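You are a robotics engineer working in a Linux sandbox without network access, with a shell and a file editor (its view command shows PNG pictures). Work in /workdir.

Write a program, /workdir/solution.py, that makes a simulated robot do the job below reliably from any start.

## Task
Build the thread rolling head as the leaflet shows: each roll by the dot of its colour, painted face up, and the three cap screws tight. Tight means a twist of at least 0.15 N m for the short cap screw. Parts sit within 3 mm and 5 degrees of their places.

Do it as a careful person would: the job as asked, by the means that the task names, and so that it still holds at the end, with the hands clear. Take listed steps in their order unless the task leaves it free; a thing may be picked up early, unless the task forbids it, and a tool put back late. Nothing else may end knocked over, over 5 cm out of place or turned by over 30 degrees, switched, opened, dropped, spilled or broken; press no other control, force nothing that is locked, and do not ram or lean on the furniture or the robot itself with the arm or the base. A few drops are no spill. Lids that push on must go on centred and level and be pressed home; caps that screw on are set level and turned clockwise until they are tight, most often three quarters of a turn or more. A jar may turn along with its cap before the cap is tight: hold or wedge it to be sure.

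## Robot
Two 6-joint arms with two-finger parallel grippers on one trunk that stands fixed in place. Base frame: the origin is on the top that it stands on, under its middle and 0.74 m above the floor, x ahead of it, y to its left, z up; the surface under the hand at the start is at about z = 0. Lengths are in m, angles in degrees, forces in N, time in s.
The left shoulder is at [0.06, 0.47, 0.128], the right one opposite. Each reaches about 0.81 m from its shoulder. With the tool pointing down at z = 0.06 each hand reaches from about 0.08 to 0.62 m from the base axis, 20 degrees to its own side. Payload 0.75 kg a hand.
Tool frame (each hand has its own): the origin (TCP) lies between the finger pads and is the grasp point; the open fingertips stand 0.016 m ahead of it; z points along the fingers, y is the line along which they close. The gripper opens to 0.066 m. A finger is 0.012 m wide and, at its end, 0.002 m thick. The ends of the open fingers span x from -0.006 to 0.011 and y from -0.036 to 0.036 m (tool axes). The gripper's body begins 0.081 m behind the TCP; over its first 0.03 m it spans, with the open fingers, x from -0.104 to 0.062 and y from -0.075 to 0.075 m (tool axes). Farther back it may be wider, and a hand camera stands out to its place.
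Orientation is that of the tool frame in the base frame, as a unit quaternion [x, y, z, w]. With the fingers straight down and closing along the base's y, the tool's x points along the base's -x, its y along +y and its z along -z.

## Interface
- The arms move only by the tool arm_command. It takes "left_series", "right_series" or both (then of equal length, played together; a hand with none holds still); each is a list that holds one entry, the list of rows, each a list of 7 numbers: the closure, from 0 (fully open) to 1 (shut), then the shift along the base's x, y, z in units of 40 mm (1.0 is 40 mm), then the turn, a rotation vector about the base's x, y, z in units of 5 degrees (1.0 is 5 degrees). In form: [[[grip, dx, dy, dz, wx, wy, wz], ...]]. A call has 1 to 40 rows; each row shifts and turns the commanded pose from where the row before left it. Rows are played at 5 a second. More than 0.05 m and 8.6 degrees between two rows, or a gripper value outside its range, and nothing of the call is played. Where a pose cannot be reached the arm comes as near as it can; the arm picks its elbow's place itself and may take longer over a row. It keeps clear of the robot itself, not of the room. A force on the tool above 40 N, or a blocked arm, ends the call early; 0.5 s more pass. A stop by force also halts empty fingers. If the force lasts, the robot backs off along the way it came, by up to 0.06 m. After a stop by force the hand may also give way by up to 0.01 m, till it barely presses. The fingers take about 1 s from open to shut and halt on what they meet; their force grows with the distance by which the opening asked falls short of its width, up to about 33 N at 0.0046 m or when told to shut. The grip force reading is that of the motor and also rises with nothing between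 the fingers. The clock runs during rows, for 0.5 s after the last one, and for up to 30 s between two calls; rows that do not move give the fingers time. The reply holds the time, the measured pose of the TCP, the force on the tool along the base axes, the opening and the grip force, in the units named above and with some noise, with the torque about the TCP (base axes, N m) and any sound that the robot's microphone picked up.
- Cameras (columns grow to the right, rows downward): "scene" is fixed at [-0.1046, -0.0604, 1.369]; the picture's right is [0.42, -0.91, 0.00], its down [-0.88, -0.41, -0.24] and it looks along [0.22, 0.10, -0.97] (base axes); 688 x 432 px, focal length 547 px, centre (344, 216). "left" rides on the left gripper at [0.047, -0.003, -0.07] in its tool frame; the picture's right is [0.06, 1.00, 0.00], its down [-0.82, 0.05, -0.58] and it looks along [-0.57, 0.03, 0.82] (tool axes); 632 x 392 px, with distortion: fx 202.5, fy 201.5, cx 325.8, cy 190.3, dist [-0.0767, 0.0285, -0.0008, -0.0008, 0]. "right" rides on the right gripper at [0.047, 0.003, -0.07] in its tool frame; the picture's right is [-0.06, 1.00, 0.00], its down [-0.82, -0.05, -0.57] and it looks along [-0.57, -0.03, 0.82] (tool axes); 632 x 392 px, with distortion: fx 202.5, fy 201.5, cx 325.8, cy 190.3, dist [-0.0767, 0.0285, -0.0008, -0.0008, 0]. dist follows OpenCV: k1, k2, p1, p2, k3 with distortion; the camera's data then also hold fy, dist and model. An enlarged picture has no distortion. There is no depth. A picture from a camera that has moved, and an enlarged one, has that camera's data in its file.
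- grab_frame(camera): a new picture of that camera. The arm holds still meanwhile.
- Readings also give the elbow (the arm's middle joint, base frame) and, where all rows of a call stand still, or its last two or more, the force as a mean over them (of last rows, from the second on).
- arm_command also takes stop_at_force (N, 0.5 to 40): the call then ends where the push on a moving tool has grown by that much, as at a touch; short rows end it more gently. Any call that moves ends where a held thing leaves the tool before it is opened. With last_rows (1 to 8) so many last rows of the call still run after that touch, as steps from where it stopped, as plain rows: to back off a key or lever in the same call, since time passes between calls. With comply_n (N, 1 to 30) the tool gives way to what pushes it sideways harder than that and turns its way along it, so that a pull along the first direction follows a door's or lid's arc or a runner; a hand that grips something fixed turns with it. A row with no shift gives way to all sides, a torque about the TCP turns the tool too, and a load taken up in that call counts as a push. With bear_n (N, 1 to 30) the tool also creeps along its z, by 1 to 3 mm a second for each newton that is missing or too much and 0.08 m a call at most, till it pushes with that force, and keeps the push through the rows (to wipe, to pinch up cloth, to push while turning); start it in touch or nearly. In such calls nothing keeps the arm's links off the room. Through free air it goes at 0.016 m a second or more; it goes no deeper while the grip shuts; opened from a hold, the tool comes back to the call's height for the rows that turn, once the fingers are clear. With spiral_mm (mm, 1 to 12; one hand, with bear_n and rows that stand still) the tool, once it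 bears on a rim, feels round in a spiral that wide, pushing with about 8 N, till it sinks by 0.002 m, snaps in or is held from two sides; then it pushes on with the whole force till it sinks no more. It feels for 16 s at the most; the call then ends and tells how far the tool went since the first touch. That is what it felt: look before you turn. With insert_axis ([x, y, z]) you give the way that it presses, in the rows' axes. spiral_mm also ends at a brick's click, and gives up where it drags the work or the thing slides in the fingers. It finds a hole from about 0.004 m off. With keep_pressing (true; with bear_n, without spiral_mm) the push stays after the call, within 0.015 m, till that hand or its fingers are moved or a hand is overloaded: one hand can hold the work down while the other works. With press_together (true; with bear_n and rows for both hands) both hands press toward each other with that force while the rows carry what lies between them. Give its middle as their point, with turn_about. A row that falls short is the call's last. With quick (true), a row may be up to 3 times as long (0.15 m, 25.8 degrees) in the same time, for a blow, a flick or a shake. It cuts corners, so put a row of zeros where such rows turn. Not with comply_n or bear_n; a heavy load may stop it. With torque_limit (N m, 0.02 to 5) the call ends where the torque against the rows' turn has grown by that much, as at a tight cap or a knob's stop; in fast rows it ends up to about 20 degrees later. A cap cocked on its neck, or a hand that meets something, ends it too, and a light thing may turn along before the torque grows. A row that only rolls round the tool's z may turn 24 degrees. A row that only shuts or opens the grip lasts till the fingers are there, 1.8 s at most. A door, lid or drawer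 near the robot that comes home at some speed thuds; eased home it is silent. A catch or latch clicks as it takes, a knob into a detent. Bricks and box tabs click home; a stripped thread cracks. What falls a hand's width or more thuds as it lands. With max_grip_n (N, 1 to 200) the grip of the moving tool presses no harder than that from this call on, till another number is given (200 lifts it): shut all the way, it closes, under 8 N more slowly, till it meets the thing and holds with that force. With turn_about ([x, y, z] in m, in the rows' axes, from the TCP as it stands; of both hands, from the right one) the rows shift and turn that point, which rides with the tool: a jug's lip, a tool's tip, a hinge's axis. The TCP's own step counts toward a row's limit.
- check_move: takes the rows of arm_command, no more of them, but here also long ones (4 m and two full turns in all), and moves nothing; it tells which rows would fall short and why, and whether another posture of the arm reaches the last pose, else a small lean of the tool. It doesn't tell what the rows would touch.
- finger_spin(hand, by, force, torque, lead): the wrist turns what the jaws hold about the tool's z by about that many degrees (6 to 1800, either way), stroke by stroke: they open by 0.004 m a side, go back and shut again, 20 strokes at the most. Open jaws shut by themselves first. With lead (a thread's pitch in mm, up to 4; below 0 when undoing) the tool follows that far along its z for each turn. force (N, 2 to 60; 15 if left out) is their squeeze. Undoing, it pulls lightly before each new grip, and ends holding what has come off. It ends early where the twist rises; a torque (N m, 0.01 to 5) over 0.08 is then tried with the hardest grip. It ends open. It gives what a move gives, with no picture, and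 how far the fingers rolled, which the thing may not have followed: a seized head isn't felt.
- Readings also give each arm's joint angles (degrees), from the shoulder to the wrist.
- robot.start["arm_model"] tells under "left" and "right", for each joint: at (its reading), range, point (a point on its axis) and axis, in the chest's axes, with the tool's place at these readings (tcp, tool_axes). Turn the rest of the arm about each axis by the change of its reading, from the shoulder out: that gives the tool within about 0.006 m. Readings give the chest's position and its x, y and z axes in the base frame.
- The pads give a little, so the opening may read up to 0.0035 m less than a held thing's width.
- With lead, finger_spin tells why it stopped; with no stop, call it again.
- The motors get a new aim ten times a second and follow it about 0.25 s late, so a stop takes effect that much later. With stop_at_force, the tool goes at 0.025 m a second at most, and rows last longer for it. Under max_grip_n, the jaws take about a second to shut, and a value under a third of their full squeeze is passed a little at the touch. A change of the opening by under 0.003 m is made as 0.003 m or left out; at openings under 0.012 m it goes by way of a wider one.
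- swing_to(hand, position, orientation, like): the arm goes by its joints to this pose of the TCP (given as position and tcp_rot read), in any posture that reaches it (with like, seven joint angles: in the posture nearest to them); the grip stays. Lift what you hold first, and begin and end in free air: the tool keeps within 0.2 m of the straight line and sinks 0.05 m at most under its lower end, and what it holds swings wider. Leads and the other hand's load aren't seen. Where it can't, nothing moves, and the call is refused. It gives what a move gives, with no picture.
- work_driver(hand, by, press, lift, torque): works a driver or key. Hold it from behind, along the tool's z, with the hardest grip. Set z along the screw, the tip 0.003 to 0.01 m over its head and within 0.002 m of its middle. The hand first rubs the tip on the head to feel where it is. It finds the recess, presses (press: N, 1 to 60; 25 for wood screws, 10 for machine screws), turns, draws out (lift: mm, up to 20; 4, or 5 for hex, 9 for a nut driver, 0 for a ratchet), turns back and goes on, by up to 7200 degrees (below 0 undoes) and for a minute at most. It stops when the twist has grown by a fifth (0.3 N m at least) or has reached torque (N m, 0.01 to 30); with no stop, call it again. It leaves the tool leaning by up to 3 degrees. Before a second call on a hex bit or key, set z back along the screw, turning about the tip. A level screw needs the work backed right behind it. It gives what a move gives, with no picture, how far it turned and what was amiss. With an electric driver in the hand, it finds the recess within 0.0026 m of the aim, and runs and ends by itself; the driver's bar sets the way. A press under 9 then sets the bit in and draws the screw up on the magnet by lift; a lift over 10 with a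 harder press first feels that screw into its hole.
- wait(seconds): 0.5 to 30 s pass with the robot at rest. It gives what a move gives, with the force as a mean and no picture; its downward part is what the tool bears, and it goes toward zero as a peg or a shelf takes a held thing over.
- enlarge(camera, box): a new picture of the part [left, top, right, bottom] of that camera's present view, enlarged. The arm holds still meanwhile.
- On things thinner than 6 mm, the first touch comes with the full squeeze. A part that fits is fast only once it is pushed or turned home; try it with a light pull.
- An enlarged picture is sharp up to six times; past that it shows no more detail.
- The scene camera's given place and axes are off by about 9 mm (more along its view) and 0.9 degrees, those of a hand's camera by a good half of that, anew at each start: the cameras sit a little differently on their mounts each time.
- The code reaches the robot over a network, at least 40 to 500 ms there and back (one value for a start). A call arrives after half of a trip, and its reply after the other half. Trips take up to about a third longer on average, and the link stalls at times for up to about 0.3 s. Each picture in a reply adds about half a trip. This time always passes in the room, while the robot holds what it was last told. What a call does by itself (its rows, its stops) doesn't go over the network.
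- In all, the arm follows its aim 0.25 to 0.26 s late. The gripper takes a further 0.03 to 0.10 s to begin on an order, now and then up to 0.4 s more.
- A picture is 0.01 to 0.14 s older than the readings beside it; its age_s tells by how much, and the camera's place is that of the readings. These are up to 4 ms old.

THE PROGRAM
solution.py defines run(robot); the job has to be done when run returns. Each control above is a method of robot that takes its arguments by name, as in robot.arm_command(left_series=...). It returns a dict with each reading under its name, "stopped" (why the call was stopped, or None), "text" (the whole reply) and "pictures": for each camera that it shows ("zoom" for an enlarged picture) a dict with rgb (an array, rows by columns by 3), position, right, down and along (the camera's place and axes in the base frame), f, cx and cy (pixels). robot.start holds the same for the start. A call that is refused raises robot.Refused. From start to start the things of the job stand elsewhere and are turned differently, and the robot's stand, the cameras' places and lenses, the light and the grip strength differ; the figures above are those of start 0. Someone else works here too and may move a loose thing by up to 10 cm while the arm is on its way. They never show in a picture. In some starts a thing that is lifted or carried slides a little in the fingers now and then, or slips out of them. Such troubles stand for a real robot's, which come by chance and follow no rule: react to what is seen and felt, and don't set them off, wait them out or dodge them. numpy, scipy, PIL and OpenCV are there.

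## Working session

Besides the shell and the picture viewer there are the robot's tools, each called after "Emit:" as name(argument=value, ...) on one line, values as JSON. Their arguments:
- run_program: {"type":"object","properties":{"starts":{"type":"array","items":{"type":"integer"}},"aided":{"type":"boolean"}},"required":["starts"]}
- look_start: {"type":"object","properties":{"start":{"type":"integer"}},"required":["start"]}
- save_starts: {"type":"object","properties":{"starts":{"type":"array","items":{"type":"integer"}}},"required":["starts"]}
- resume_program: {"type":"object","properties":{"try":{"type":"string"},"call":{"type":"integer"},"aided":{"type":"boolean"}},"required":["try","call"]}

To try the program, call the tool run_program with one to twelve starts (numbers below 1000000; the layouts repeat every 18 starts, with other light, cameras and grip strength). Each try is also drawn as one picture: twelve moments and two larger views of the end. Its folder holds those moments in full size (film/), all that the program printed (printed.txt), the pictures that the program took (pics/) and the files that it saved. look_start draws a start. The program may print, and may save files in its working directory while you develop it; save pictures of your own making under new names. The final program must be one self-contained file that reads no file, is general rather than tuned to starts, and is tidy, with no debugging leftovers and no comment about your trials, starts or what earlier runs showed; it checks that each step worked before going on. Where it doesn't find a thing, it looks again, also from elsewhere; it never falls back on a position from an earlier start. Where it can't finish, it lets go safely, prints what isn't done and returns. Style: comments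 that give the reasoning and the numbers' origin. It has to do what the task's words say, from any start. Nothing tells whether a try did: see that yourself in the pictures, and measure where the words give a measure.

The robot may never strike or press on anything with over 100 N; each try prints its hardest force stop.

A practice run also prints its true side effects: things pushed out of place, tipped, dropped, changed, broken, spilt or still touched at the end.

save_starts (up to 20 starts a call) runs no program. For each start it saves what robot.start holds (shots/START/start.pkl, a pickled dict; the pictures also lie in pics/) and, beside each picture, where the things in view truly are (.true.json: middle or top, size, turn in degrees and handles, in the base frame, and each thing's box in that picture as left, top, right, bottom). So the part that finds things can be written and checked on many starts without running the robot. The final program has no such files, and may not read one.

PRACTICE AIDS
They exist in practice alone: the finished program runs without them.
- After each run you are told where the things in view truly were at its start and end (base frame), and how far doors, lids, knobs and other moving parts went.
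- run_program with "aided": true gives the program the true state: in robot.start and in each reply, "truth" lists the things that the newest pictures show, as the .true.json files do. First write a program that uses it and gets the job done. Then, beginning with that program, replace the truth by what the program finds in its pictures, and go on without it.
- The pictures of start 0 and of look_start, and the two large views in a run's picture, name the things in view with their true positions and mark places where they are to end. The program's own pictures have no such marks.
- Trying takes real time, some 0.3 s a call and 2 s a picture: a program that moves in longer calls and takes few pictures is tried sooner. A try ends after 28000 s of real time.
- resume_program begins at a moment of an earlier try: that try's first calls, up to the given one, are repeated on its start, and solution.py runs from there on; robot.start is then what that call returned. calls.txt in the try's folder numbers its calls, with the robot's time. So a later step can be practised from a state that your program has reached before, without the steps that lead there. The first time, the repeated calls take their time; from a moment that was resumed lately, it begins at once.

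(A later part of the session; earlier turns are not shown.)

```bash
cd /workdir; cat m_drop.py; cat m_job.py; cat doc.txt; cat src/p9*.py
```

```text
MOST_TROUBLES = 4
class Dropper(Job):
    def __init__(self, robot):
        super().__init__(robot)
        self.rng = r = np.random.default_rng(int(abs(sum(robot.start['left_joint angles']) + sum(robot.start['right_joint angles'])) * 10) + SEED)
        self.todo = [list(x) for x in PLANS][r.integers(len(PLANS))]
        self.last = self.todo[-1]
        robot.say('plan', self.todo)

    def undone(self):
        u = super().undone()
        return u if self.todo or any(self.last in x and 'not on' in x for x in u) else []

    def deliver(self, arm, keys):
        shape, r, b = arm.held.shape, self.rng, self.bench
        kind = shape.name.split()[-1]
        if kind not in self.todo or self.__dict__.get('wait') == len(b.mounted) and kind != 'plate':
            return super().deliver(arm, keys)
        self.todo.remove(kind); self.wait = len(b.mounted)
        for _ in range(200):
            where = r.choice(['block', 'rim', 'head'], p=[.4, .25, .35])
            if where == 'block':
                k = b.blocks()[r.integers(len(b.blocks()))]; c = k.pose((r.uniform(-.06, .04), r.uniform(-.02, .02) * (2 if shape is PLATE else 1), 0))
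            else:
                c = b.head.pose(heading(r.uniform(0, 7)) * (r.uniform(.06, .08) if where == 'rim' else r.uniform(.02, .052)))
            pose = arm.pose; R = about(EZ, r.uniform(-.6, .6)) @ pose.R
            p = c - R @ arm.held.centre; p[2] = 0
            hand = hand_points(arm.opening, arm.held); zs = np.arange(.02, .2, .005)
            ok = b.room(p + np.outer(zs, EZ), np.array([R] * len(zs)), hand) > .014
            if not ok.any(): continue
            goal = Pose(p + (zs[np.argmax(ok)] + r.uniform(0, .025)) * EZ, R)
            if not np.isnan(arm.solve(goal.p, goal.R, SPARE)[0]) and not np.isnan(arm.solve(goal.p + .06 * EZ, goal.R, SPARE)[0]): break
        self.go(arm, goal); arm.play([], pause=3)
        arm.closure = 1 - (shape.width + .008) / FULL_OPENING
        arm.play(arm.line(goal.shifted(heading(r.uniform(0, 7)) * .012), .003), pause=2)
        arm.set_opening(0)
        self.robot.say('DROP', shape.name, where, arm.pose(PINCH) / MM, [(t['centre'], t['tilt']) for t in self.robot.truth or [] if kind in t['name'] and 'block' not in t['name'] and 'body' not in t['name'] and length(np.array(t['centre'][:2]) - arm.pose.p[:2]) < .09])
        arm.feel_load()
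        raise Trouble('dropped')


SEED = 0
PLANS = [['spindle'] * 3 + ['ring'] * 3, ['spindle'] * 3 + ['ring'] * 3, ['roll'] * 2 + ['plate'] * 2, ['plate'] + ['screw'] * 3, ['screw'] * 3]
def run(robot):
    Dropper(robot).build()


def run(robot):
    Job(robot).build()
"""Builds the thread rolling head as its leaflet shows: the three spindles, a ring on each, each roll
by the dot of its colour with its paint up, the plate, and three cap screws turned tight.

The arms lie millimetres and degrees off their readings, so each is first calibrated on pictures of
the head's body. Everything is then located by fitting its outline to the hand cameras' pictures,
again right before it is touched. A small planner picks the arm, the grip and the way for each part,
with a stop on the bench where one grip will not do. Every step is checked by the fingers' opening
and by a picture; after any trouble the hands get clear, the bench is surveyed anew, and the work goes
on from what is seen. The leaflet names no tool for the screws, and the fingers turn them.
"""


# ---------------------------------------------------------------- the job

MOST_TROUBLES = 8               # in a row, with no part added and no screw tightened


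class Job(Recovering):
    """Builds the head step by step."""

    def __init__(self, robot):
        super().__init__(robot)
        self.trail = []         # where the body stood before each time that it was slid
        self.tight = set()      # the keys of the tight screws
        self.tried = []         # a screw's key for each time that it was begun

    def choose(self, keys):
        """The easiest way to bring some loose part straight to one of these seats."""
        options = []
        for arm in self.arms:
            for thing in self.bench.choices(keys[0][0]):
                ways = grasps(self.bench, arm, thing)
                for key in keys:
                    cost, hold = transfer(self.bench, arm, thing, self.bench.head.pose * unscrewed(key), ways)
                    options.append((cost + (arm in self.parked), arm, thing, hold))
        if not options:
            raise Trouble(f"no {keys[0][0].name} is to be seen")
        return min(options, key=lambda option: option[0])

    def hand_over(self, keys, to_beat):
        """Set a part down where, and so that, an arm can take it to one of these seats at less
        than that cost; returns whether there was such a way."""
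        bench, shape, best = self.bench, keys[0][0], (np.inf,)

        def onward(thing, pose):
            cost = min(transfer(bench, arm, Thing(shape, pose), bench.head.pose * unscrewed(keys[0]))[0] for arm in self.arms)
            if thing.pose.axis[2] < -0.5 and lying(pose):       # half way up is a gain in itself
                return min(cost, 30)
            return cost if cost < to_beat - 3 else np.inf

        for thing in bench.choices(shape):
            ways = {arm: grasps(bench, arm, thing) for arm in self.arms}
            for spot in bench.free_places(shape, thing)[:90:6]:
                for pose in upright_at(shape, spot) * (shape is not SCREW) + lying_at(shape, spot):
                    cost, hold, arm = min((transfer(bench, arm, thing, pose, ways[arm]) + (arm,) for arm in self.arms),
                                          key=lambda option: option[0])
                    if cost < best[0]:
                        best = min(best, (cost + onward(thing, pose), arm, thing, hold, pose), key=lambda option: option[0])
                if best[0] < 16:
                    break
            if best[0] < np.inf:
                cost, arm, thing, hold, pose = best
                self.robot.say('hand over', shape.name, arm.name, cost, thing.centre / MM, pose.p / MM, pose.axis)  #DBG
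                if self.take(arm, thing, hold):
                    self.set_down(arm, pose)
                return True
        return False

    def fetch(self, keys):
        """Take up a part for one of these seats, or move it to where that is easier."""
        self.robot.tag = keys[0][0].name; self.robot.checkpoint(self, globals())  #DBG
        cost, arm, thing, hold = self.choose(keys)
        if cost > 25 and self.hand_over(keys, cost):
            return
        if cost == np.inf:
            pushed = self.push_free(thing.shape)
            raise Trouble(f"the {thing.shape.name} " + ("had to be pushed free" if pushed else "cannot be brought to the head"))
        self.robot.say('fetch', thing.shape.name, arm.name, cost, thing.centre / MM, 'lean', angle_between((thing.pose * hold).axis, -EZ) / DEG)  #DBG
        self.take(arm, thing, hold)

    def deliver(self, arm, keys):
        """Put the load on at the easiest of these seats, or aside if its hold suits none."""
        self.robot.tag = arm.held.shape.name  #DBG
        cost, key = min(((self.way_on(arm, key)[0], key) for key in keys if key[0] is arm.held.shape),
                        key=lambda option: option[0], default=(np.inf, None))
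        self.robot.say('deliver', arm.held.shape.name, key and key[1], cost, 'lean', angle_between(arm.held.pose.axis, -EZ) / DEG)  #DBG
        if cost == np.inf:
            self.put_aside(arm)
        else:
            self.put_on(arm, key)

    def spin_pose(self, place):
        """The cost, the arm and the tool's pose with which a screw's head at a place is turned.
        The tool stands on the screw's axis, and leans only as far as the arm's reach demands."""
        way, lean = (x.ravel() for x in np.meshgrid(np.arange(12) * 30 * DEG, np.array([0, 2, 4, 6, 9]) * DEG))
        options = []
        for arm in self.arms:
            R = turn(heading(way) * lean[:, None]) @ pointing(np.arctan2(*(place - arm.shoulder)[1::-1]))
            p = place - PINCH[2] * R[..., 2]
            q = arm.solve(p, R, SPARE)
            cost = (lean / (3 * DEG))**2 + (np.maximum(65 * DEG - q[:, 2], 0) / (12 * DEG))**2 + (arm is self.right)
            cost += sum(12 * np.exp(-(length((q - bad)[:, :5]) / (5 * DEG))**2) for bad in arm.shunned)
            options += [(c, arm, Pose(*pose)) for c, *pose in zip(cost, p, R) if not np.isnan(c)]
        return min(options, key=lambda option: option[0], default=(np.inf, None, None))

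    def tighten(self, key):
        """Turn a screw in with the fingers till it is tight."""
        bench = self.bench
        self.robot.tag = 'tighten'; self.robot.checkpoint(self, globals())  #DBG
        self.tried.append(key)

        def stance():
            _, arm, pose = self.spin_pose((bench.head.pose * bench.mounted[key].pose)(TURNING_GRIP))
            if not arm:
                raise Trouble("no arm reaches the screw upright")
            self.go(arm, pose.shifted(30 * MM * EZ))
            return arm, pose

        self.inspect(stance()[0], key)
        arm, upright = stance()
        self.robot.say('tighten', key[1], arm.name, angle_between(upright.axis, -EZ) / DEG, 'height', bench.height(key) / MM)  #DBG
        self.come_down(arm, upright, SCREW.width + TO_TAKE)
        turning = Turning(bench, arm, key, upright)
        turning.run_down()
        twist = turning.draw_tight()
        self.let_go(arm, SCREW, 20 * MM)
        arm.roll_to(0)
        self.inspect(arm, key)
        if bench.height(key) > 2 * MM:
            raise Trouble("the screw is stuck above its seat")
        self.tight.add(key)
        print(f"Screw {key[1] + 1} is tight, at a twist of {twist:.2f} N m.")

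    def draw_out(self):
        """Slide the bare body outward if a post stands too near the trunk to be reached upright.
        The shut fingers pull it by its bore, so it does not turn. It is meant to end within 40 mm
        of where it was found; returns whether it was moved."""
        bench, arm = self.bench, self.left
        origin = (self.trail + [bench.head.pose.p])[0]

        def cost(shift):
            return sum(self.spin_pose(bench.head.pose(np.r_[post, POST_TOP + 20] * MM) + shift)[0] for post in POSTS)

        def free(shift):
            edge = np.vstack([bench.head.pose(rim(62 * MM, 2 * MM, count=48)) + share * shift for share in (0.5, 1)])
            return min(solid.gap(edge).min() for thing in bench.things for solid in thing.obstacles) > 0

        # A short pull is lost in the arm's give, so a further one has to be worth more.
        if len(self.trail) > 2 or cost(0) < (8 if self.trail else 4):
            return False
        goals = [origin + far * heading(way) for far in np.array([15, 25, 35, 40]) * MM for way in np.arange(-5, 6) * 15 * DEG]
        shifts = [(goal - bench.head.pose.p) * (1, 1, 0) for goal in goals]
        shift = min(filter(free, shifts), key=lambda s: min(cost(s), 99) + length(s) / (50 * MM), default=0 * EZ)
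        bore = (BODY_TOP - 4) * MM * EZ
        R = pointing(*(x.ravel() for x in np.meshgrid(SPINS, np.array([0, 8, 16, -8, -16]) * DEG)))
        p, hand = bench.head.pose(bore) - R @ PINCH, hand_points(0)
        ways = costs(bench, arm, p + 12 * MM * EZ, R, hand) + costs(bench, arm, p + shift, R, hand, bench.head)
        self.robot.tag = 'draw'; self.robot.checkpoint(self, globals()); self.robot.say('draw out', shift / MM, cost(0), cost(shift), ways.min())  #DBG
        if not cost(shift) < cost(0) - 1 or length(shift) > 50 * MM or ways.min() == np.inf:
            return False
        R = R[np.argmin(ways)]
        self.go(arm, Pose(bench.head.pose(bore) - R @ PINCH + 75 * MM * EZ, R))
        self.look_at_head(self.picture_of_head(arm))
        start = Pose(bench.head.pose(bore) - R @ PINCH, R)
        self.come_down(arm, start, 0)
        self.trail.append(bench.head.pose.p)
        # The soft arm trails its aim by some 15 mm under the body's friction; that is added on.
        play = 5 * MM * unit(shift)         # of the fingers in the bore
        end, lead = start.shifted(shift + play), np.zeros(3)
        for _ in range(4):
            arm.ease_to(end.shifted(lead), PINCH, 4 * MM, touching=True)
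            lag = -arm.off_by(end, PINCH)
            self.robot.say('  pulled', lag / MM, arm.force)  #DBG
            if length(lag) < 3 * MM:
                break
            lead = np.clip(lead + 0.8 * lag, -22 * MM, 22 * MM)
        moved = (arm.pose(PINCH) - start(PINCH) - play) * (1, 1, 0)
        bench.head = Thing(bench.head.shape, bench.head.pose.shifted(moved))
        arm.ease_to(start.shifted(moved + 5 * MM * EZ), PINCH, touching=True)
        arm.ease_to(start.shifted(moved + 75 * MM * EZ), PINCH, 15 * MM)
        arm.set_opening(FULL_OPENING)
        self.look_at_head(self.picture_of_head(arm))
        return True

    def undone(self):
        """What is still to do, in words."""
        return ([f"{shape.name} {i + 1} is not on" for keys in STEPS for shape, i in keys if (shape, i) not in self.bench.mounted]
                + [f"screw {key[1] + 1} is not tight" for key in STEPS[-1] if key not in self.tight])

    def advance(self):
        """Do the next thing. All three screws go in before any is tightened, as the plate has play."""
        self.tight &= set(self.bench.mounted)
        keys, loaded = self.bench.open_seats(), [arm for arm in self.arms if arm.held]
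        if loaded:
            self.deliver(loaded[0], keys)
        elif not self.handled and self.draw_out():
            pass
        elif keys:
            self.fetch(keys)
        else:
            self.tighten(min((key for key in STEPS[-1] if key not in self.tight), key=self.tried.count))

    def build(self):
        """Work through the steps. After a trouble: get clear, take stock and go on from there."""
        troubles, fewest, lost = 0, len(self.undone()), True
        for _ in range(150):
            try:
                if lost:
                    if troubles:
                        self.get_clear()
                    self.take_stock()
                    lost = False
                if not self.undone():
                    break
                self.advance()
            except (Trouble, self.robot.Refused) as trouble:
                print(f"Trouble: {trouble}")
                self.robot.say('TROUBLE', trouble); self.robot.checkpoint(self, globals())  #DBG
                troubles, lost = troubles + 1, True
                if troubles > MOST_TROUBLES:
                    break
            if len(self.undone()) < fewest:
                troubles, fewest = 0, len(self.undone())
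        self.get_clear(and_park=True)
        print("Not done: " + "; ".join(self.undone()) if self.undone() else "The head is built and its screws are tight.")
```

```bash
cd /workdir; cat src/p7_look.py src/p8_handle.py
```

```text
# ---------------------------------------------------------------- moving and looking

# The picture above the open fingers, in zooms that overlap by a block's length.
ZOOMS = [[left, 0, left + 340, 211] for left in (10, 150, 290)]


class Looking:
    """Both arms at the bench: how they get about, calibrate themselves and find the things."""

    def __init__(self, robot):
        self.robot = robot
        self.left, self.right = self.arms = Arm(robot, "left"), Arm(robot, "right")
        self.bench = Bench(self.arms)
        self.parked = set()
        self.mirages = []       # sightings that a close look did not bear out

    def go(self, arm, goal):
        """Bring a hand to a pose, with the other one out of the way. Empty fingers end as wide
        open as there is room for, since they then hide the least."""
        for other in self.arms:
            if other is not arm:
                self.park(other)
        self.parked.discard(arm)
        wide = arm.opening if arm.held else max(
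            (FULL_OPENING, 50 * MM, 35 * MM, 20 * MM),
            key=lambda opening: min(self.bench.room(goal.p[None], goal.R[None], hand_points(opening))[0], 5 * MM))
        if wide < arm.opening - 3 * MM:
            arm.set_opening(wide)
        arm.play(route(self.bench, arm, goal))
        if wide > arm.opening + 3 * MM:
            arm.set_opening(wide)

    def park(self, arm):
        if arm not in self.parked:
            arm.play(route(self.bench, arm, Pose((0.28, 1.05 * arm.shoulder[1], 0.27), pointing(0))))
            self.parked.add(arm)

    def gets_to(self, arm, view):
        """Go to a pose to look from; one that cannot be had is done without."""
        try:
            self.go(arm, view)
        except Trouble:
            return False
        return True

    def pictures_from(self, arm, pose):
        return [arm.shoot(box) for box in ZOOMS] if self.gets_to(arm, pose) else []

    def sweep(self, arm):
        """Pictures of the arm's side of the bench, in three strips that overlap."""
        y = 0.28 if arm is self.left else -0.17
        return [shot for x, lean in ((0.38, 12), (0.30, -2), (0.20, -7))
                for shot in self.pictures_from(arm, Pose((x, y, 0.33), pointing(0, lean * DEG)))]

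    def closer_pictures(self):
        """Pictures of the bench piece by piece, from other sides than the sweep's."""
        for arm, ys in ((self.left, (0.08, 0.28, 0.48)), (self.right, (-0.02, -0.22, -0.42))):
            for y, x in itertools.product(ys, (0.46, 0.29, 0.12)):
                q, far, tilt = views(self.bench, arm, np.array([x, y, 0]), (0.33, 0.42), (0, 12, 27))
                if len(q):
                    turned = np.abs(arm.tools(q)[1][:, 0, 0])
                    best = np.argmin(tilt + far + 0.3 * turned + 0.05 * length(q - arm.q))
                    yield self.pictures_from(arm, arm.true(q[best]))

    def close_ups(self, point, radius, count=3):
        """Close pictures of a place, each from another side. The arms move on only when the next
        one is asked for."""
        options = [(arm, arm.true(q), far / 0.2 + length(q - arm.q) / 5 + bool(arm.held)) for arm in self.arms
                   for q, far, _ in zip(*views(self.bench, arm, point, (0.19, 0.25, 0.33), (15, 30, 42)))]
        sides = np.array([(tool * arm.mount).p - point for arm, tool, _ in options])
        novelty = np.full(len(options), 70 * DEG)
        for _ in range(count if options else 0):
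            best = np.argmin([cost + (arm in self.parked) for arm, _, cost in options] - 3 * novelty)
            novelty = np.minimum(novelty, angle_between(sides, sides[best]))
            arm, tool, _ = options[best]
            if self.gets_to(arm, tool):
                yield arm.shoot_at(point, radius)

    def find_head(self, shots):
        """The best sighting of the head in the pictures, and the picture that gave it."""
        bench, shape = self.bench, self.bench.head_shape()
        rolls = [i for i, roll in enumerate(ROLLS) if (roll, i) in bench.mounted]
        found = []
        for shot in shots:
            unmoved = bench.head and best_of([fit(shot, shape, bench.head.pose, ON_BENCH, 3 * MM, 8 * MM)], 0.75, 0.25)
            found += [(head, shot) for head in unmoved or find_body(shot, shape, rolls)]
        return max(found, key=lambda pair: pair[0].quality, default=(None, None))

    def calibrate(self, arm, place):
        """Calibrate an arm on views of the body; returns the body's pose in the arm's own frame."""
        seen = []
        for pose in varied_views(self.bench, arm, place):
            if self.gets_to(arm, pose):
                head, shot = self.find_head([arm.shoot_at(place, 85 * MM)])
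                if head:
                    seen.append((shot.q, shot.camera.inverse() * head.pose))
        if len(seen) >= 6:
            body, misfit = arm.calibrate(seen)
            self.robot.say('calibrated', arm.name, len(seen), misfit, arm.offset / DEG)  #DBG
            if misfit < 2:
                return body
        raise Trouble(f"the {arm.name} arm's views of the body do not agree")

    def get_bearings(self):
        """Calibrate both arms; returns the sweeps that were taken for it."""
        for arm in self.arms:
            arm.offset, arm.base, arm.mount = np.zeros(6), Pose(), arm.read_mount
        shots = self.sweep(self.left)
        for pictures in itertools.chain([shots], self.closer_pictures()):
            head, first = self.find_head(pictures)
            if head:
                break
        else:
            raise Trouble("the body is nowhere to be seen")
        shots += self.sweep(self.right)
        self.robot.tag = 'cal'  #DBG
        for_right, for_left = (self.calibrate(arm, head.centre) for arm in (self.right, self.left))
        # From here on the body stands level on z = 0, where the left arm sees it.
        body = flat(*for_left.p[:2], 0, for_left.yaw)
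        self.left.base, self.right.base = body * for_left.inverse(), body * for_right.inverse()
        # That holds for both arms only if it has stayed put since its first picture.
        then = first.arm.true(first.q) * first.arm.mount * first.camera.inverse() * head.pose
        self.robot.say('body', body.p / MM, body.yaw / DEG, 'then', (then.p - body.p) / MM, wrap(then.yaw - body.yaw) / DEG, 'right base', (self.right.base(body.p) - body.p) / MM, rotvec(self.right.base.R) / DEG)  #DBG
        if length((then.p - body.p)[:2]) > 6 * MM or abs(wrap(then.yaw - body.yaw)) > 2.5 * DEG:
            raise Trouble("the body was moved during the calibration")
        self.bench.head = Thing(head.shape, body)
        for arm in self.arms:
            arm.calibrated = True
            self.robot.note('cal', arm.name, offset=arm.offset, mount=arm.mount, base=arm.base)  #DBG
        for shot in shots:
            shot.locate(shot.arm.true(shot.q))
        return shots

    def survey(self):
        """Find the head and the loose things anew; returns the pictures."""
        self.robot.tag = 'survey'  #DBG
        bench = self.bench
        shots = self.sweep(self.left) + self.sweep(self.right) if self.left.calibrated else self.get_bearings()
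        self.robot.tag = 'survey'  #DBG
        for pictures in itertools.chain([shots], self.closer_pictures()):
            head, _ = self.find_head(pictures)
            if head:
                break
        else:
            raise Trouble("the head is nowhere to be seen")
        bench.head = Thing(head.shape, levelled(head.pose, BODY_TOP * MM))
        bench.forget()
        self.take_in(shots)
        self.robot.say('survey: missing', [s.name for s in bench.missing()], 'head', bench.head.pose.p / MM, head.support, ' '.join(f'{t.shape.name}({t.centre[0]*1e3:.0f},{t.centre[1]*1e3:.0f})' for t in bench.things))  #DBG
        return shots

    def take_in(self, shots):
        """Note the things in some pictures. What is seen on the head, a block or the leaflet does
        not lie on the bench, so these come first."""
        bench = self.bench
        bench.things += [] if bench.all_of(LEAFLET) else find_leaflet(shots)

        def note(find, screens):
            for shot in shots:
                for thing in find(shot):
                    in_front = shot.sees(thing.centre[None], [solid for screen in screens for solid in screen.solids])[0]
                    if in_front and not any(map(thing.is_like, self.mirages)):
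                        bench.note(thing)

        screens = bench.all_of(LEAFLET)[:1] + [bench.head]
        note(find_blocks, screens)
        note(find_loose, screens + bench.blocks())
        note(lambda shot: [thing for block in bench.blocks() for thing in find_standing(shot, block)], [])


# ---------------------------------------------------------------- taking and placing parts

# How far a thing may stray from where it is expected: along, then about x, y and z.
STANDING = (5 * MM, 5 * MM, 1 * MM, 1 * DEG, 1 * DEG, 10 * DEG)
HEAD = (5 * MM, 5 * MM, 1.5 * MM, 0.2 * DEG, 0.2 * DEG, 5 * DEG)
IN_HAND = (1.5 * MM, 0.2 * MM, 1 * MM, 0.3 * DEG, 1.5 * DEG, 1.5 * DEG)     # the jaws fix its y
PLAY = (2 * MM, 2 * MM, 0.3 * MM, 0.2 * DEG, 0.2 * DEG, 3 * DEG)            # the plate on its spindles
ON_HEAD = (1 * MM, 1 * MM, 4 * MM, 1.5 * DEG, 1.5 * DEG, 3 * DEG)
COCKED = (1 * MM, 1 * MM, 4 * MM, 8 * DEG, 8 * DEG, 3 * DEG)
# The share of its outline that a part on the head must show. A roll's grey flank is lost there.
SEATED_SUPPORT = {SPINDLE: 0.55, RING: 0.7, PLATE: 0.55, SCREW: 0.65, **dict.fromkeys(ROLLS, 0.4)}

# Heights above its seat at which a part can catch on its way down: the hole's rim, the spindle's
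# top and shoulder, or the plate's top and the post's.
SPINDLE_TOP = BODY_TOP - JOURNAL + SPINDLE_LENGTH
CATCHES = {SPINDLE: [JOURNAL], RING: [SPINDLE_TOP - BODY_TOP, SPINDLE_TOP - JOURNAL - BODY_TOP],
           PLATE: [SPINDLE_TOP - POST_TOP], SCREW: [SHANK, SHANK - PLATE_TOP]}
CATCHES.update({roll: [height - RING_HEIGHT for height in CATCHES[RING]] for roll in ROLLS})
OVER_HEAD = 0.125       # fingertips at this height are clear of the finished head


class Handling(Looking):
    """Takes parts and leaves them, with a look before and after each move."""

    def __init__(self, robot):
        super().__init__(robot)
        self.handled = set()    # the kinds of parts that the fingers have been at
        self.doubtful = []      # keys of parts that count as on the head, but have to be seen there

    def look_at(self, arm, thing):
        """A close look at a loose part; returns it as it truly lies."""
        shot = arm.shoot_at(thing.corners, 12 * MM)
        solids = self.bench.solids_near(thing)
        fits = [fit(shot, thing.shape, thing.pose, STANDING, 3 * MM, search, solids) for search in (0, 10 * MM)]
        self.robot.say('  look', thing.shape.name, np.ravel([(f.support * 100, f.seen * 100) for f in fits]).astype(int), (fits[0].centre - thing.centre) / MM, angle_between(fits[0].pose.axis, thing.pose.axis) / DEG)  #DBG
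        if thing.shape is SPINDLE and thing.centre[2] < 10 * MM:
            fits = find_lying_spindles(shot, solids, np.arctan2(*thing.pose.axis[1::-1]))
            self.robot.say('  lying', [(f.centre - thing.centre) / MM for f in fits])  #DBG
        elif not best_of(fits, 0.7, 0.25):
            fits += find_leaning(shot, thing.shape, thing.pose, solids)
            self.robot.say('  leaning?', [(f.support, angle_between(f.pose.axis, thing.pose.axis) / DEG, (f.centre - thing.centre) / MM) for f in fits[2:]])  #DBG
        for seen in best_of(fits, 0.6, 0.25):
            self.bench.swap(thing, seen)
            return seen
        self.mirages.append(thing)
        arm.shunned.append(arm.q)       # it may only be hard to see from here
        raise Trouble(f"the {thing.shape.name} is not where it was")

    def picture_of_head(self, arm):
        return arm.shoot_at(self.bench.head.pose(rim(50 * MM, 50 * MM)), 8 * MM)

    def look_at_head(self, shot, sigma=HEAD):
        """Bring the head's pose up to date from a picture, if that shows enough of it, and the
        plate's pose on it."""
        bench, head = self.bench, self.bench.head
        seen, there = fit(shot, head.shape, head.pose, sigma, 2.5 * MM), True
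        if seen.seen > 0.08:
            if seen.support < 0.7:
                seen = fit(shot, head.shape, head.pose, HEAD, 2.5 * MM, 10 * MM)
            self.robot.say('  head', seen.support, seen.seen, (seen.pose.p - head.pose.p) / MM, rotvec(seen.pose.R @ head.pose.R.T) / DEG)  #DBG
            # A flat view can wash out most of its edges; a few will do if they are where they were.
            there = seen.support >= (0.3 if length(seen.centre - head.centre) < 2.5 * MM else 0.6)
            if there:
                bench.head = Thing(head.shape, levelled(seen.pose, POST_TOP * MM))
        # The plate hides most of the body, but it vouches for it if it is seen in its place.
        if not (THE_PLATE in bench.mounted and self.finds_seated(shot, THE_PLATE, PLAY) or there):
            raise Trouble("the head is not where it was")

    def finds_seated(self, shot, key, sigma=ON_HEAD):
        """Whether a picture shows a part that is counted as on the head truly in its place: within
        the task's 3 mm and 5 degrees. The plate's play and a screw's height are noted."""
        bench, shape, head = self.bench, key[0], self.bench.head.pose
        others = BODY.solids + [solid for k, part in bench.mounted.items() if k != key for solid in part.solids]
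        # A screw may stand cocked till its thread has caught; the fingers right it as they turn it.
        loose = shape is SCREW and bench.height(key) > THREAD / 2
        seen = fit(shot, shape, head * bench.mounted[key].pose, COCKED if loose else sigma, 3 * MM,
                   solids=[solid.at(head) for solid in others])
        found = head.inverse() * seen.pose
        off = found(shape.middle) - seat(*key)(shape.middle)
        self.robot.say('  seated' if sigma is ON_HEAD else '  play', shape.name, key[1], seen.support, seen.seen, off / MM, rotvec(found.R) / DEG)  #DBG
        if (seen.support < SEATED_SUPPORT[shape] or seen.seen < 0.1
                or angle_between(found.axis, EZ) > (25 if loose else 5) * DEG or length(off[:2]) > (4 if loose else 3) * MM
                or not -3 * MM < off[2] < (THREAD + 6 * MM if shape is SCREW else 3 * MM)):
            return False
        if shape is PLATE:
            bench.mount(key, flat(*levelled(found, PLATE_TOP * MM).p[:2], POST_TOP * MM, found.yaw))
        elif shape is SCREW and abs(off[2] - bench.height(key)) > 3.5 * MM:     # else its turns tell more
            bench.mount(key, seat(*key).shifted(off[2] * EZ))
        return True

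    def confirm(self, first=()):
        """Look at the doubtful parts on the head, from several sides if need be, and strike off
        those that are not seen there; returns whether all were. first are pictures at hand."""
        for shot in itertools.chain(first, self.close_ups(self.bench.head.pose(50 * MM * EZ), 60 * MM)):
            self.look_at_head(shot)
            self.doubtful = [key for key in self.doubtful if not self.finds_seated(shot, key)]
            if not self.doubtful:
                return True
        while self.doubtful:
            self.bench.mount(self.doubtful.pop())
        return False

    def inspect(self, arm, key):
        """From the hand's place over a part on the head, check that the part is seated."""
        self.doubtful = [key]
        self.go(arm, arm.pose.shifted((OVER_HEAD - arm.pose(PINCH)[2]) * EZ))
        if not self.confirm([self.picture_of_head(arm)]):
            raise Trouble(f"the {key[0].name} is not seated on the head")

    def look_at_load(self, arm):
        """Bring the load's pose in the hand up to date, as it may have slid; returns whether the
        picture told it."""
        held = arm.held
        arm.feel_load()
        if not arm.held:
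            raise Trouble(f"the {held.shape.name} has slipped out of the fingers")
        shot = arm.shoot_at(arm.pose(held.pose(held.shape.corners)), 6 * MM)
        start, loose = shot.tool * held.pose, np.multiply(IN_HAND, (3, 1, 4, 1, 4, 2))
        for shape in [held.shape] + [RING_CONTOUR] * (held.shape is RING):
            seen = fit(shot, shape, start, IN_HAND, 2 * MM, in_hand=True)
            if seen.support < 0.8:
                slid = fit(shot, shape, start, loose, 4 * MM, 9 * MM, in_hand=True)
                slid = fit(shot, shape, slid.pose, IN_HAND, 2 * MM, in_hand=True)
                self.robot.say('  slid?', seen.support, slid.support, (slid.pose.p - seen.pose.p) @ shot.tool.R / MM)  #DBG
                seen = slid if slid.support > seen.support + 0.05 else seen
            if seen.support >= 0.6:
                break
        new = shot.tool.inverse() * seen.pose
        self.robot.say('  load', seen.support, seen.seen, 'grip', (new(held.shape.grip) - held.pose(held.shape.grip)) / MM, 'foot', (new.p - held.pose.p) / MM, rotvec(new.R @ held.pose.R.T) / DEG)  #DBG
        if seen.support >= 0.5:
            arm.held = Thing(held.shape, new)
        return seen.support >= 0.5

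    def take(self, arm, thing, hold):
        """Take up a loose part; hold is the tool's pose in the part's frame. Returns False if a
        close look shows that this has to be planned anew."""
        shape = thing.shape
        self.go(arm, (thing.pose * hold).shifted(RISE * EZ))
        expected, thing = thing, self.look_at(arm, thing)
        grasp = thing.pose * hold
        if (self.bench.room(grasp.p[None], grasp.R[None], hand_points(shape.width + TO_TAKE))[0] < -1.5 * MM
                or not arm.reaches(grasp) or angle_between(thing.pose.axis, expected.pose.axis) > 10 * DEG):
            return False
        self.handled.add(shape)
        self.come_down(arm, grasp, shape.width + TO_TAKE)
        arm.set_opening(0)
        self.robot.say('  shut', arm.opening / MM, arm.reply[arm.name + '_finger_force'], (grasp.inverse() * arm.pose).p / MM)  #DBG
        if not shape.width - SQUEEZE < arm.opening < shape.width + 1.5 * MM:
            self.let_go(arm, shape)
            raise Trouble(f"the fingers missed the {shape.name}")
        # The jaws have centred it between them and set it parallel to their faces.
        pose = arm.pose.inverse() * thing.pose
        R = about(EX, np.arctan(pose.axis[1] / pose.axis[2]) if abs(pose.axis[2]) > 0.3 else 0) @ pose.R
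        arm.held = Thing(shape, Pose(pose(shape.grip) * (1, 0, 1) - R @ shape.grip, R))
        self.bench.swap(thing)
        arm.ease_to(arm.pose.shifted(30 * MM * EZ), step=8 * MM, touching=True)
        return True

    def come_down(self, arm, grasp, opening):
        """From above a pose, lower the fingers to it, only that wide open."""
        arm.set_opening(opening)
        above = grasp.shifted(18 * MM * EZ)         # the fingertips are still clear of any part
        arm.ease_to(above, PINCH, 15 * MM)
        arm.trim(above, PINCH, 1.2 * MM)
        arm.ease_to(grasp.shifted(6 * MM * EZ), PINCH, 8 * MM)
        arm.settle(grasp, PINCH, 2.5 * MM, 2.5 * MM)
        self.robot.say('    down', arm.off_by(grasp, PINCH) / MM, arm.q / DEG)  #DBG

    def let_go(self, arm, shape, up=35 * MM, wider=TO_LET_GO):
        """Open a little and draw the fingers straight up."""
        arm.held = None
        arm.set_opening(shape.width + wider)
        arm.ease_to(arm.pose.shifted(up * EZ), PINCH, 10 * MM, touching=True)

    def lower(self, arm, pose, height):
        """Lower the load gently to that height over a pose; returns how far from it it stays."""
        hold, foot = arm.held.pose.inverse(), arm.held.pose.p
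        arm.ease_to(pose.shifted(height * EZ) * hold, foot, 4 * MM, touching=True)
        self.robot.say('  lower to', height / MM, arm.off_by(pose * hold, foot) / MM, arm.force, arm.opening / MM)  #DBG
        return arm.off_by(pose * hold, foot)

    def lead_in(self, arm, key, local):
        """From above the head, lead the load down to a pose in the body's frame; returns how far
        short of it the load stops."""
        bench, shape = self.bench, key[0]
        catches, rest = np.multiply(CATCHES[shape], MM), THREAD * (shape is SCREW)

        def target(catch):
            """A screw has to find the hole of the plate first, which has some play on the body."""
            if shape is SCREW and catch == catches[0]:
                hole = bench.mounted[THE_PLATE].pose(np.r_[POSTS[key[1]], 0] * MM)
                return bench.head.pose * local.shifted((hole - local.p) * (1, 1, 0))
            return bench.head.pose * local

        def tool(height):
            return target(catches[0]).shifted((catches[0] + height) * EZ) * arm.held.pose.inverse()

        arm.ease_to(tool(14 * MM), arm.held.pose.p)
        self.look_at_head(self.picture_of_head(arm), np.multiply(HEAD, 0.1))
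        arm.ease_to(tool(6 * MM), arm.held.pose.p, 5 * MM)
        arm.trim(tool(6 * MM), arm.held.pose.p, 0.5 * MM)
        for catch in catches:
            if length(target(catch).p - target(catches[0]).p) > 1 * MM:     # push the plate into line
                self.lower(arm, target(catch), catch + 3 * MM)
            depth = min(6 * MM, catch - rest + 2 * MM)
            if self.lower(arm, target(catch), catch - depth)[2] > catch - 2 * MM and catch - depth > rest:
                return catch - rest
        off = self.lower(arm, target(0), rest - 3 * MM)
        return max(off[2] - rest, length(off[:2]))

    def way_on(self, arm, key):
        """How the load is best put on: the cost, its seated pose in the body's frame, and the
        tool's pose above that."""
        bench, shape, hold = self.bench, key[0], arm.held.pose.inverse()
        cost, pose = placing(bench, arm, shape, hold, bench.head.pose * unscrewed(key), graze=2 * MM)
        pose = pose.shifted(-THREAD * (shape is SCREW) * EZ)
        return cost, bench.head.pose.inverse() * pose, pose.shifted((CATCHES[shape][0] + 35) * MM * EZ) * hold

    def put_on(self, arm, key):
        """Put the load on the head, let go and check that it is seated."""
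        bench, shape = self.bench, key[0]
        # An arm may be 3 mm off its readings, so what stops a little short time after time is home.
        for allowed in np.array([2.5, 3.5, 4.5, 5.5]) * MM:
            self.go(arm, vantage(bench, arm, self.way_on(arm, key)[2]))
            if not self.look_at_load(arm):
                raise Trouble(f"the {shape.name} is not in the fingers as it was taken")
            self.look_at_head(self.picture_of_head(arm))
            cost, local, above = self.way_on(arm, key)
            if cost == np.inf:
                raise Trouble(f"the {shape.name} cannot be put on as it is held")
            self.go(arm, above)
            if self.lead_in(arm, key, local) < allowed:
                bench.mount(key, unscrewed(key))
                self.doubtful = [key]
                self.let_go(arm, shape, max(CATCHES[shape][0], 25) * MM)
                return self.inspect(arm, key)
            self.robot.say('CAUGHT', shape.name)  #DBG
            arm.ease_to(arm.pose.shifted((above.p[2] - arm.pose.p[2]) * EZ), step=6 * MM, touching=True)
        raise Trouble(f"the {shape.name} catches on its way down")

    def set_down(self, arm, target):
        """Leave the load on the bench at a target."""
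        shape = arm.held.shape
        cost, pose = placing(self.bench, arm, shape, arm.held.pose.inverse(), target, graze=2 * MM)
        if cost == np.inf:
            raise Trouble(f"the {shape.name} cannot be set down as it is held")
        self.go(arm, pose.shifted(30 * MM * EZ) * arm.held.pose.inverse())
        self.look_at_load(arm)
        arm.ease_to(pose.shifted(6 * MM * EZ) * arm.held.pose.inverse(), arm.held.pose.p)
        self.lower(arm, pose, -2 * MM)
        centre = arm.pose(arm.held.centre)
        self.bench.things.append(Thing(shape, pose.shifted((centre - pose(shape.middle)) * (1, 1, 0))))
        self.let_go(arm, shape, wider=(3 if shape is SPINDLE else 1) * TO_LET_GO)   # a touch would topple it

    def put_aside(self, arm):
        """Set the load down at a free place nearby, upright or lying, as the hold allows. If the
        fingertips reach past it, it is let go that much higher."""
        shape, hold = arm.held.shape, arm.held.pose.inverse()
        spots = sorted(self.bench.free_places(shape), key=lambda spot: length(spot - arm.pose.p))[:60:4]
        self.robot.say('put aside', shape.name)  #DBG
        for up in (0, 4 * MM, 8 * MM):
            poses = [pose.shifted(up * EZ) for spot in spots for pose in upright_at(shape, spot) + lying_at(shape, spot)]
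            cost = [placing(self.bench, arm, shape, hold, pose, graze=2 * MM)[0] for pose in poses]
            if min(cost, default=np.inf) < np.inf:
                return self.set_down(arm, poses[np.argmin(cost)])
        raise Trouble(f"there is no place for the {shape.name}")
```

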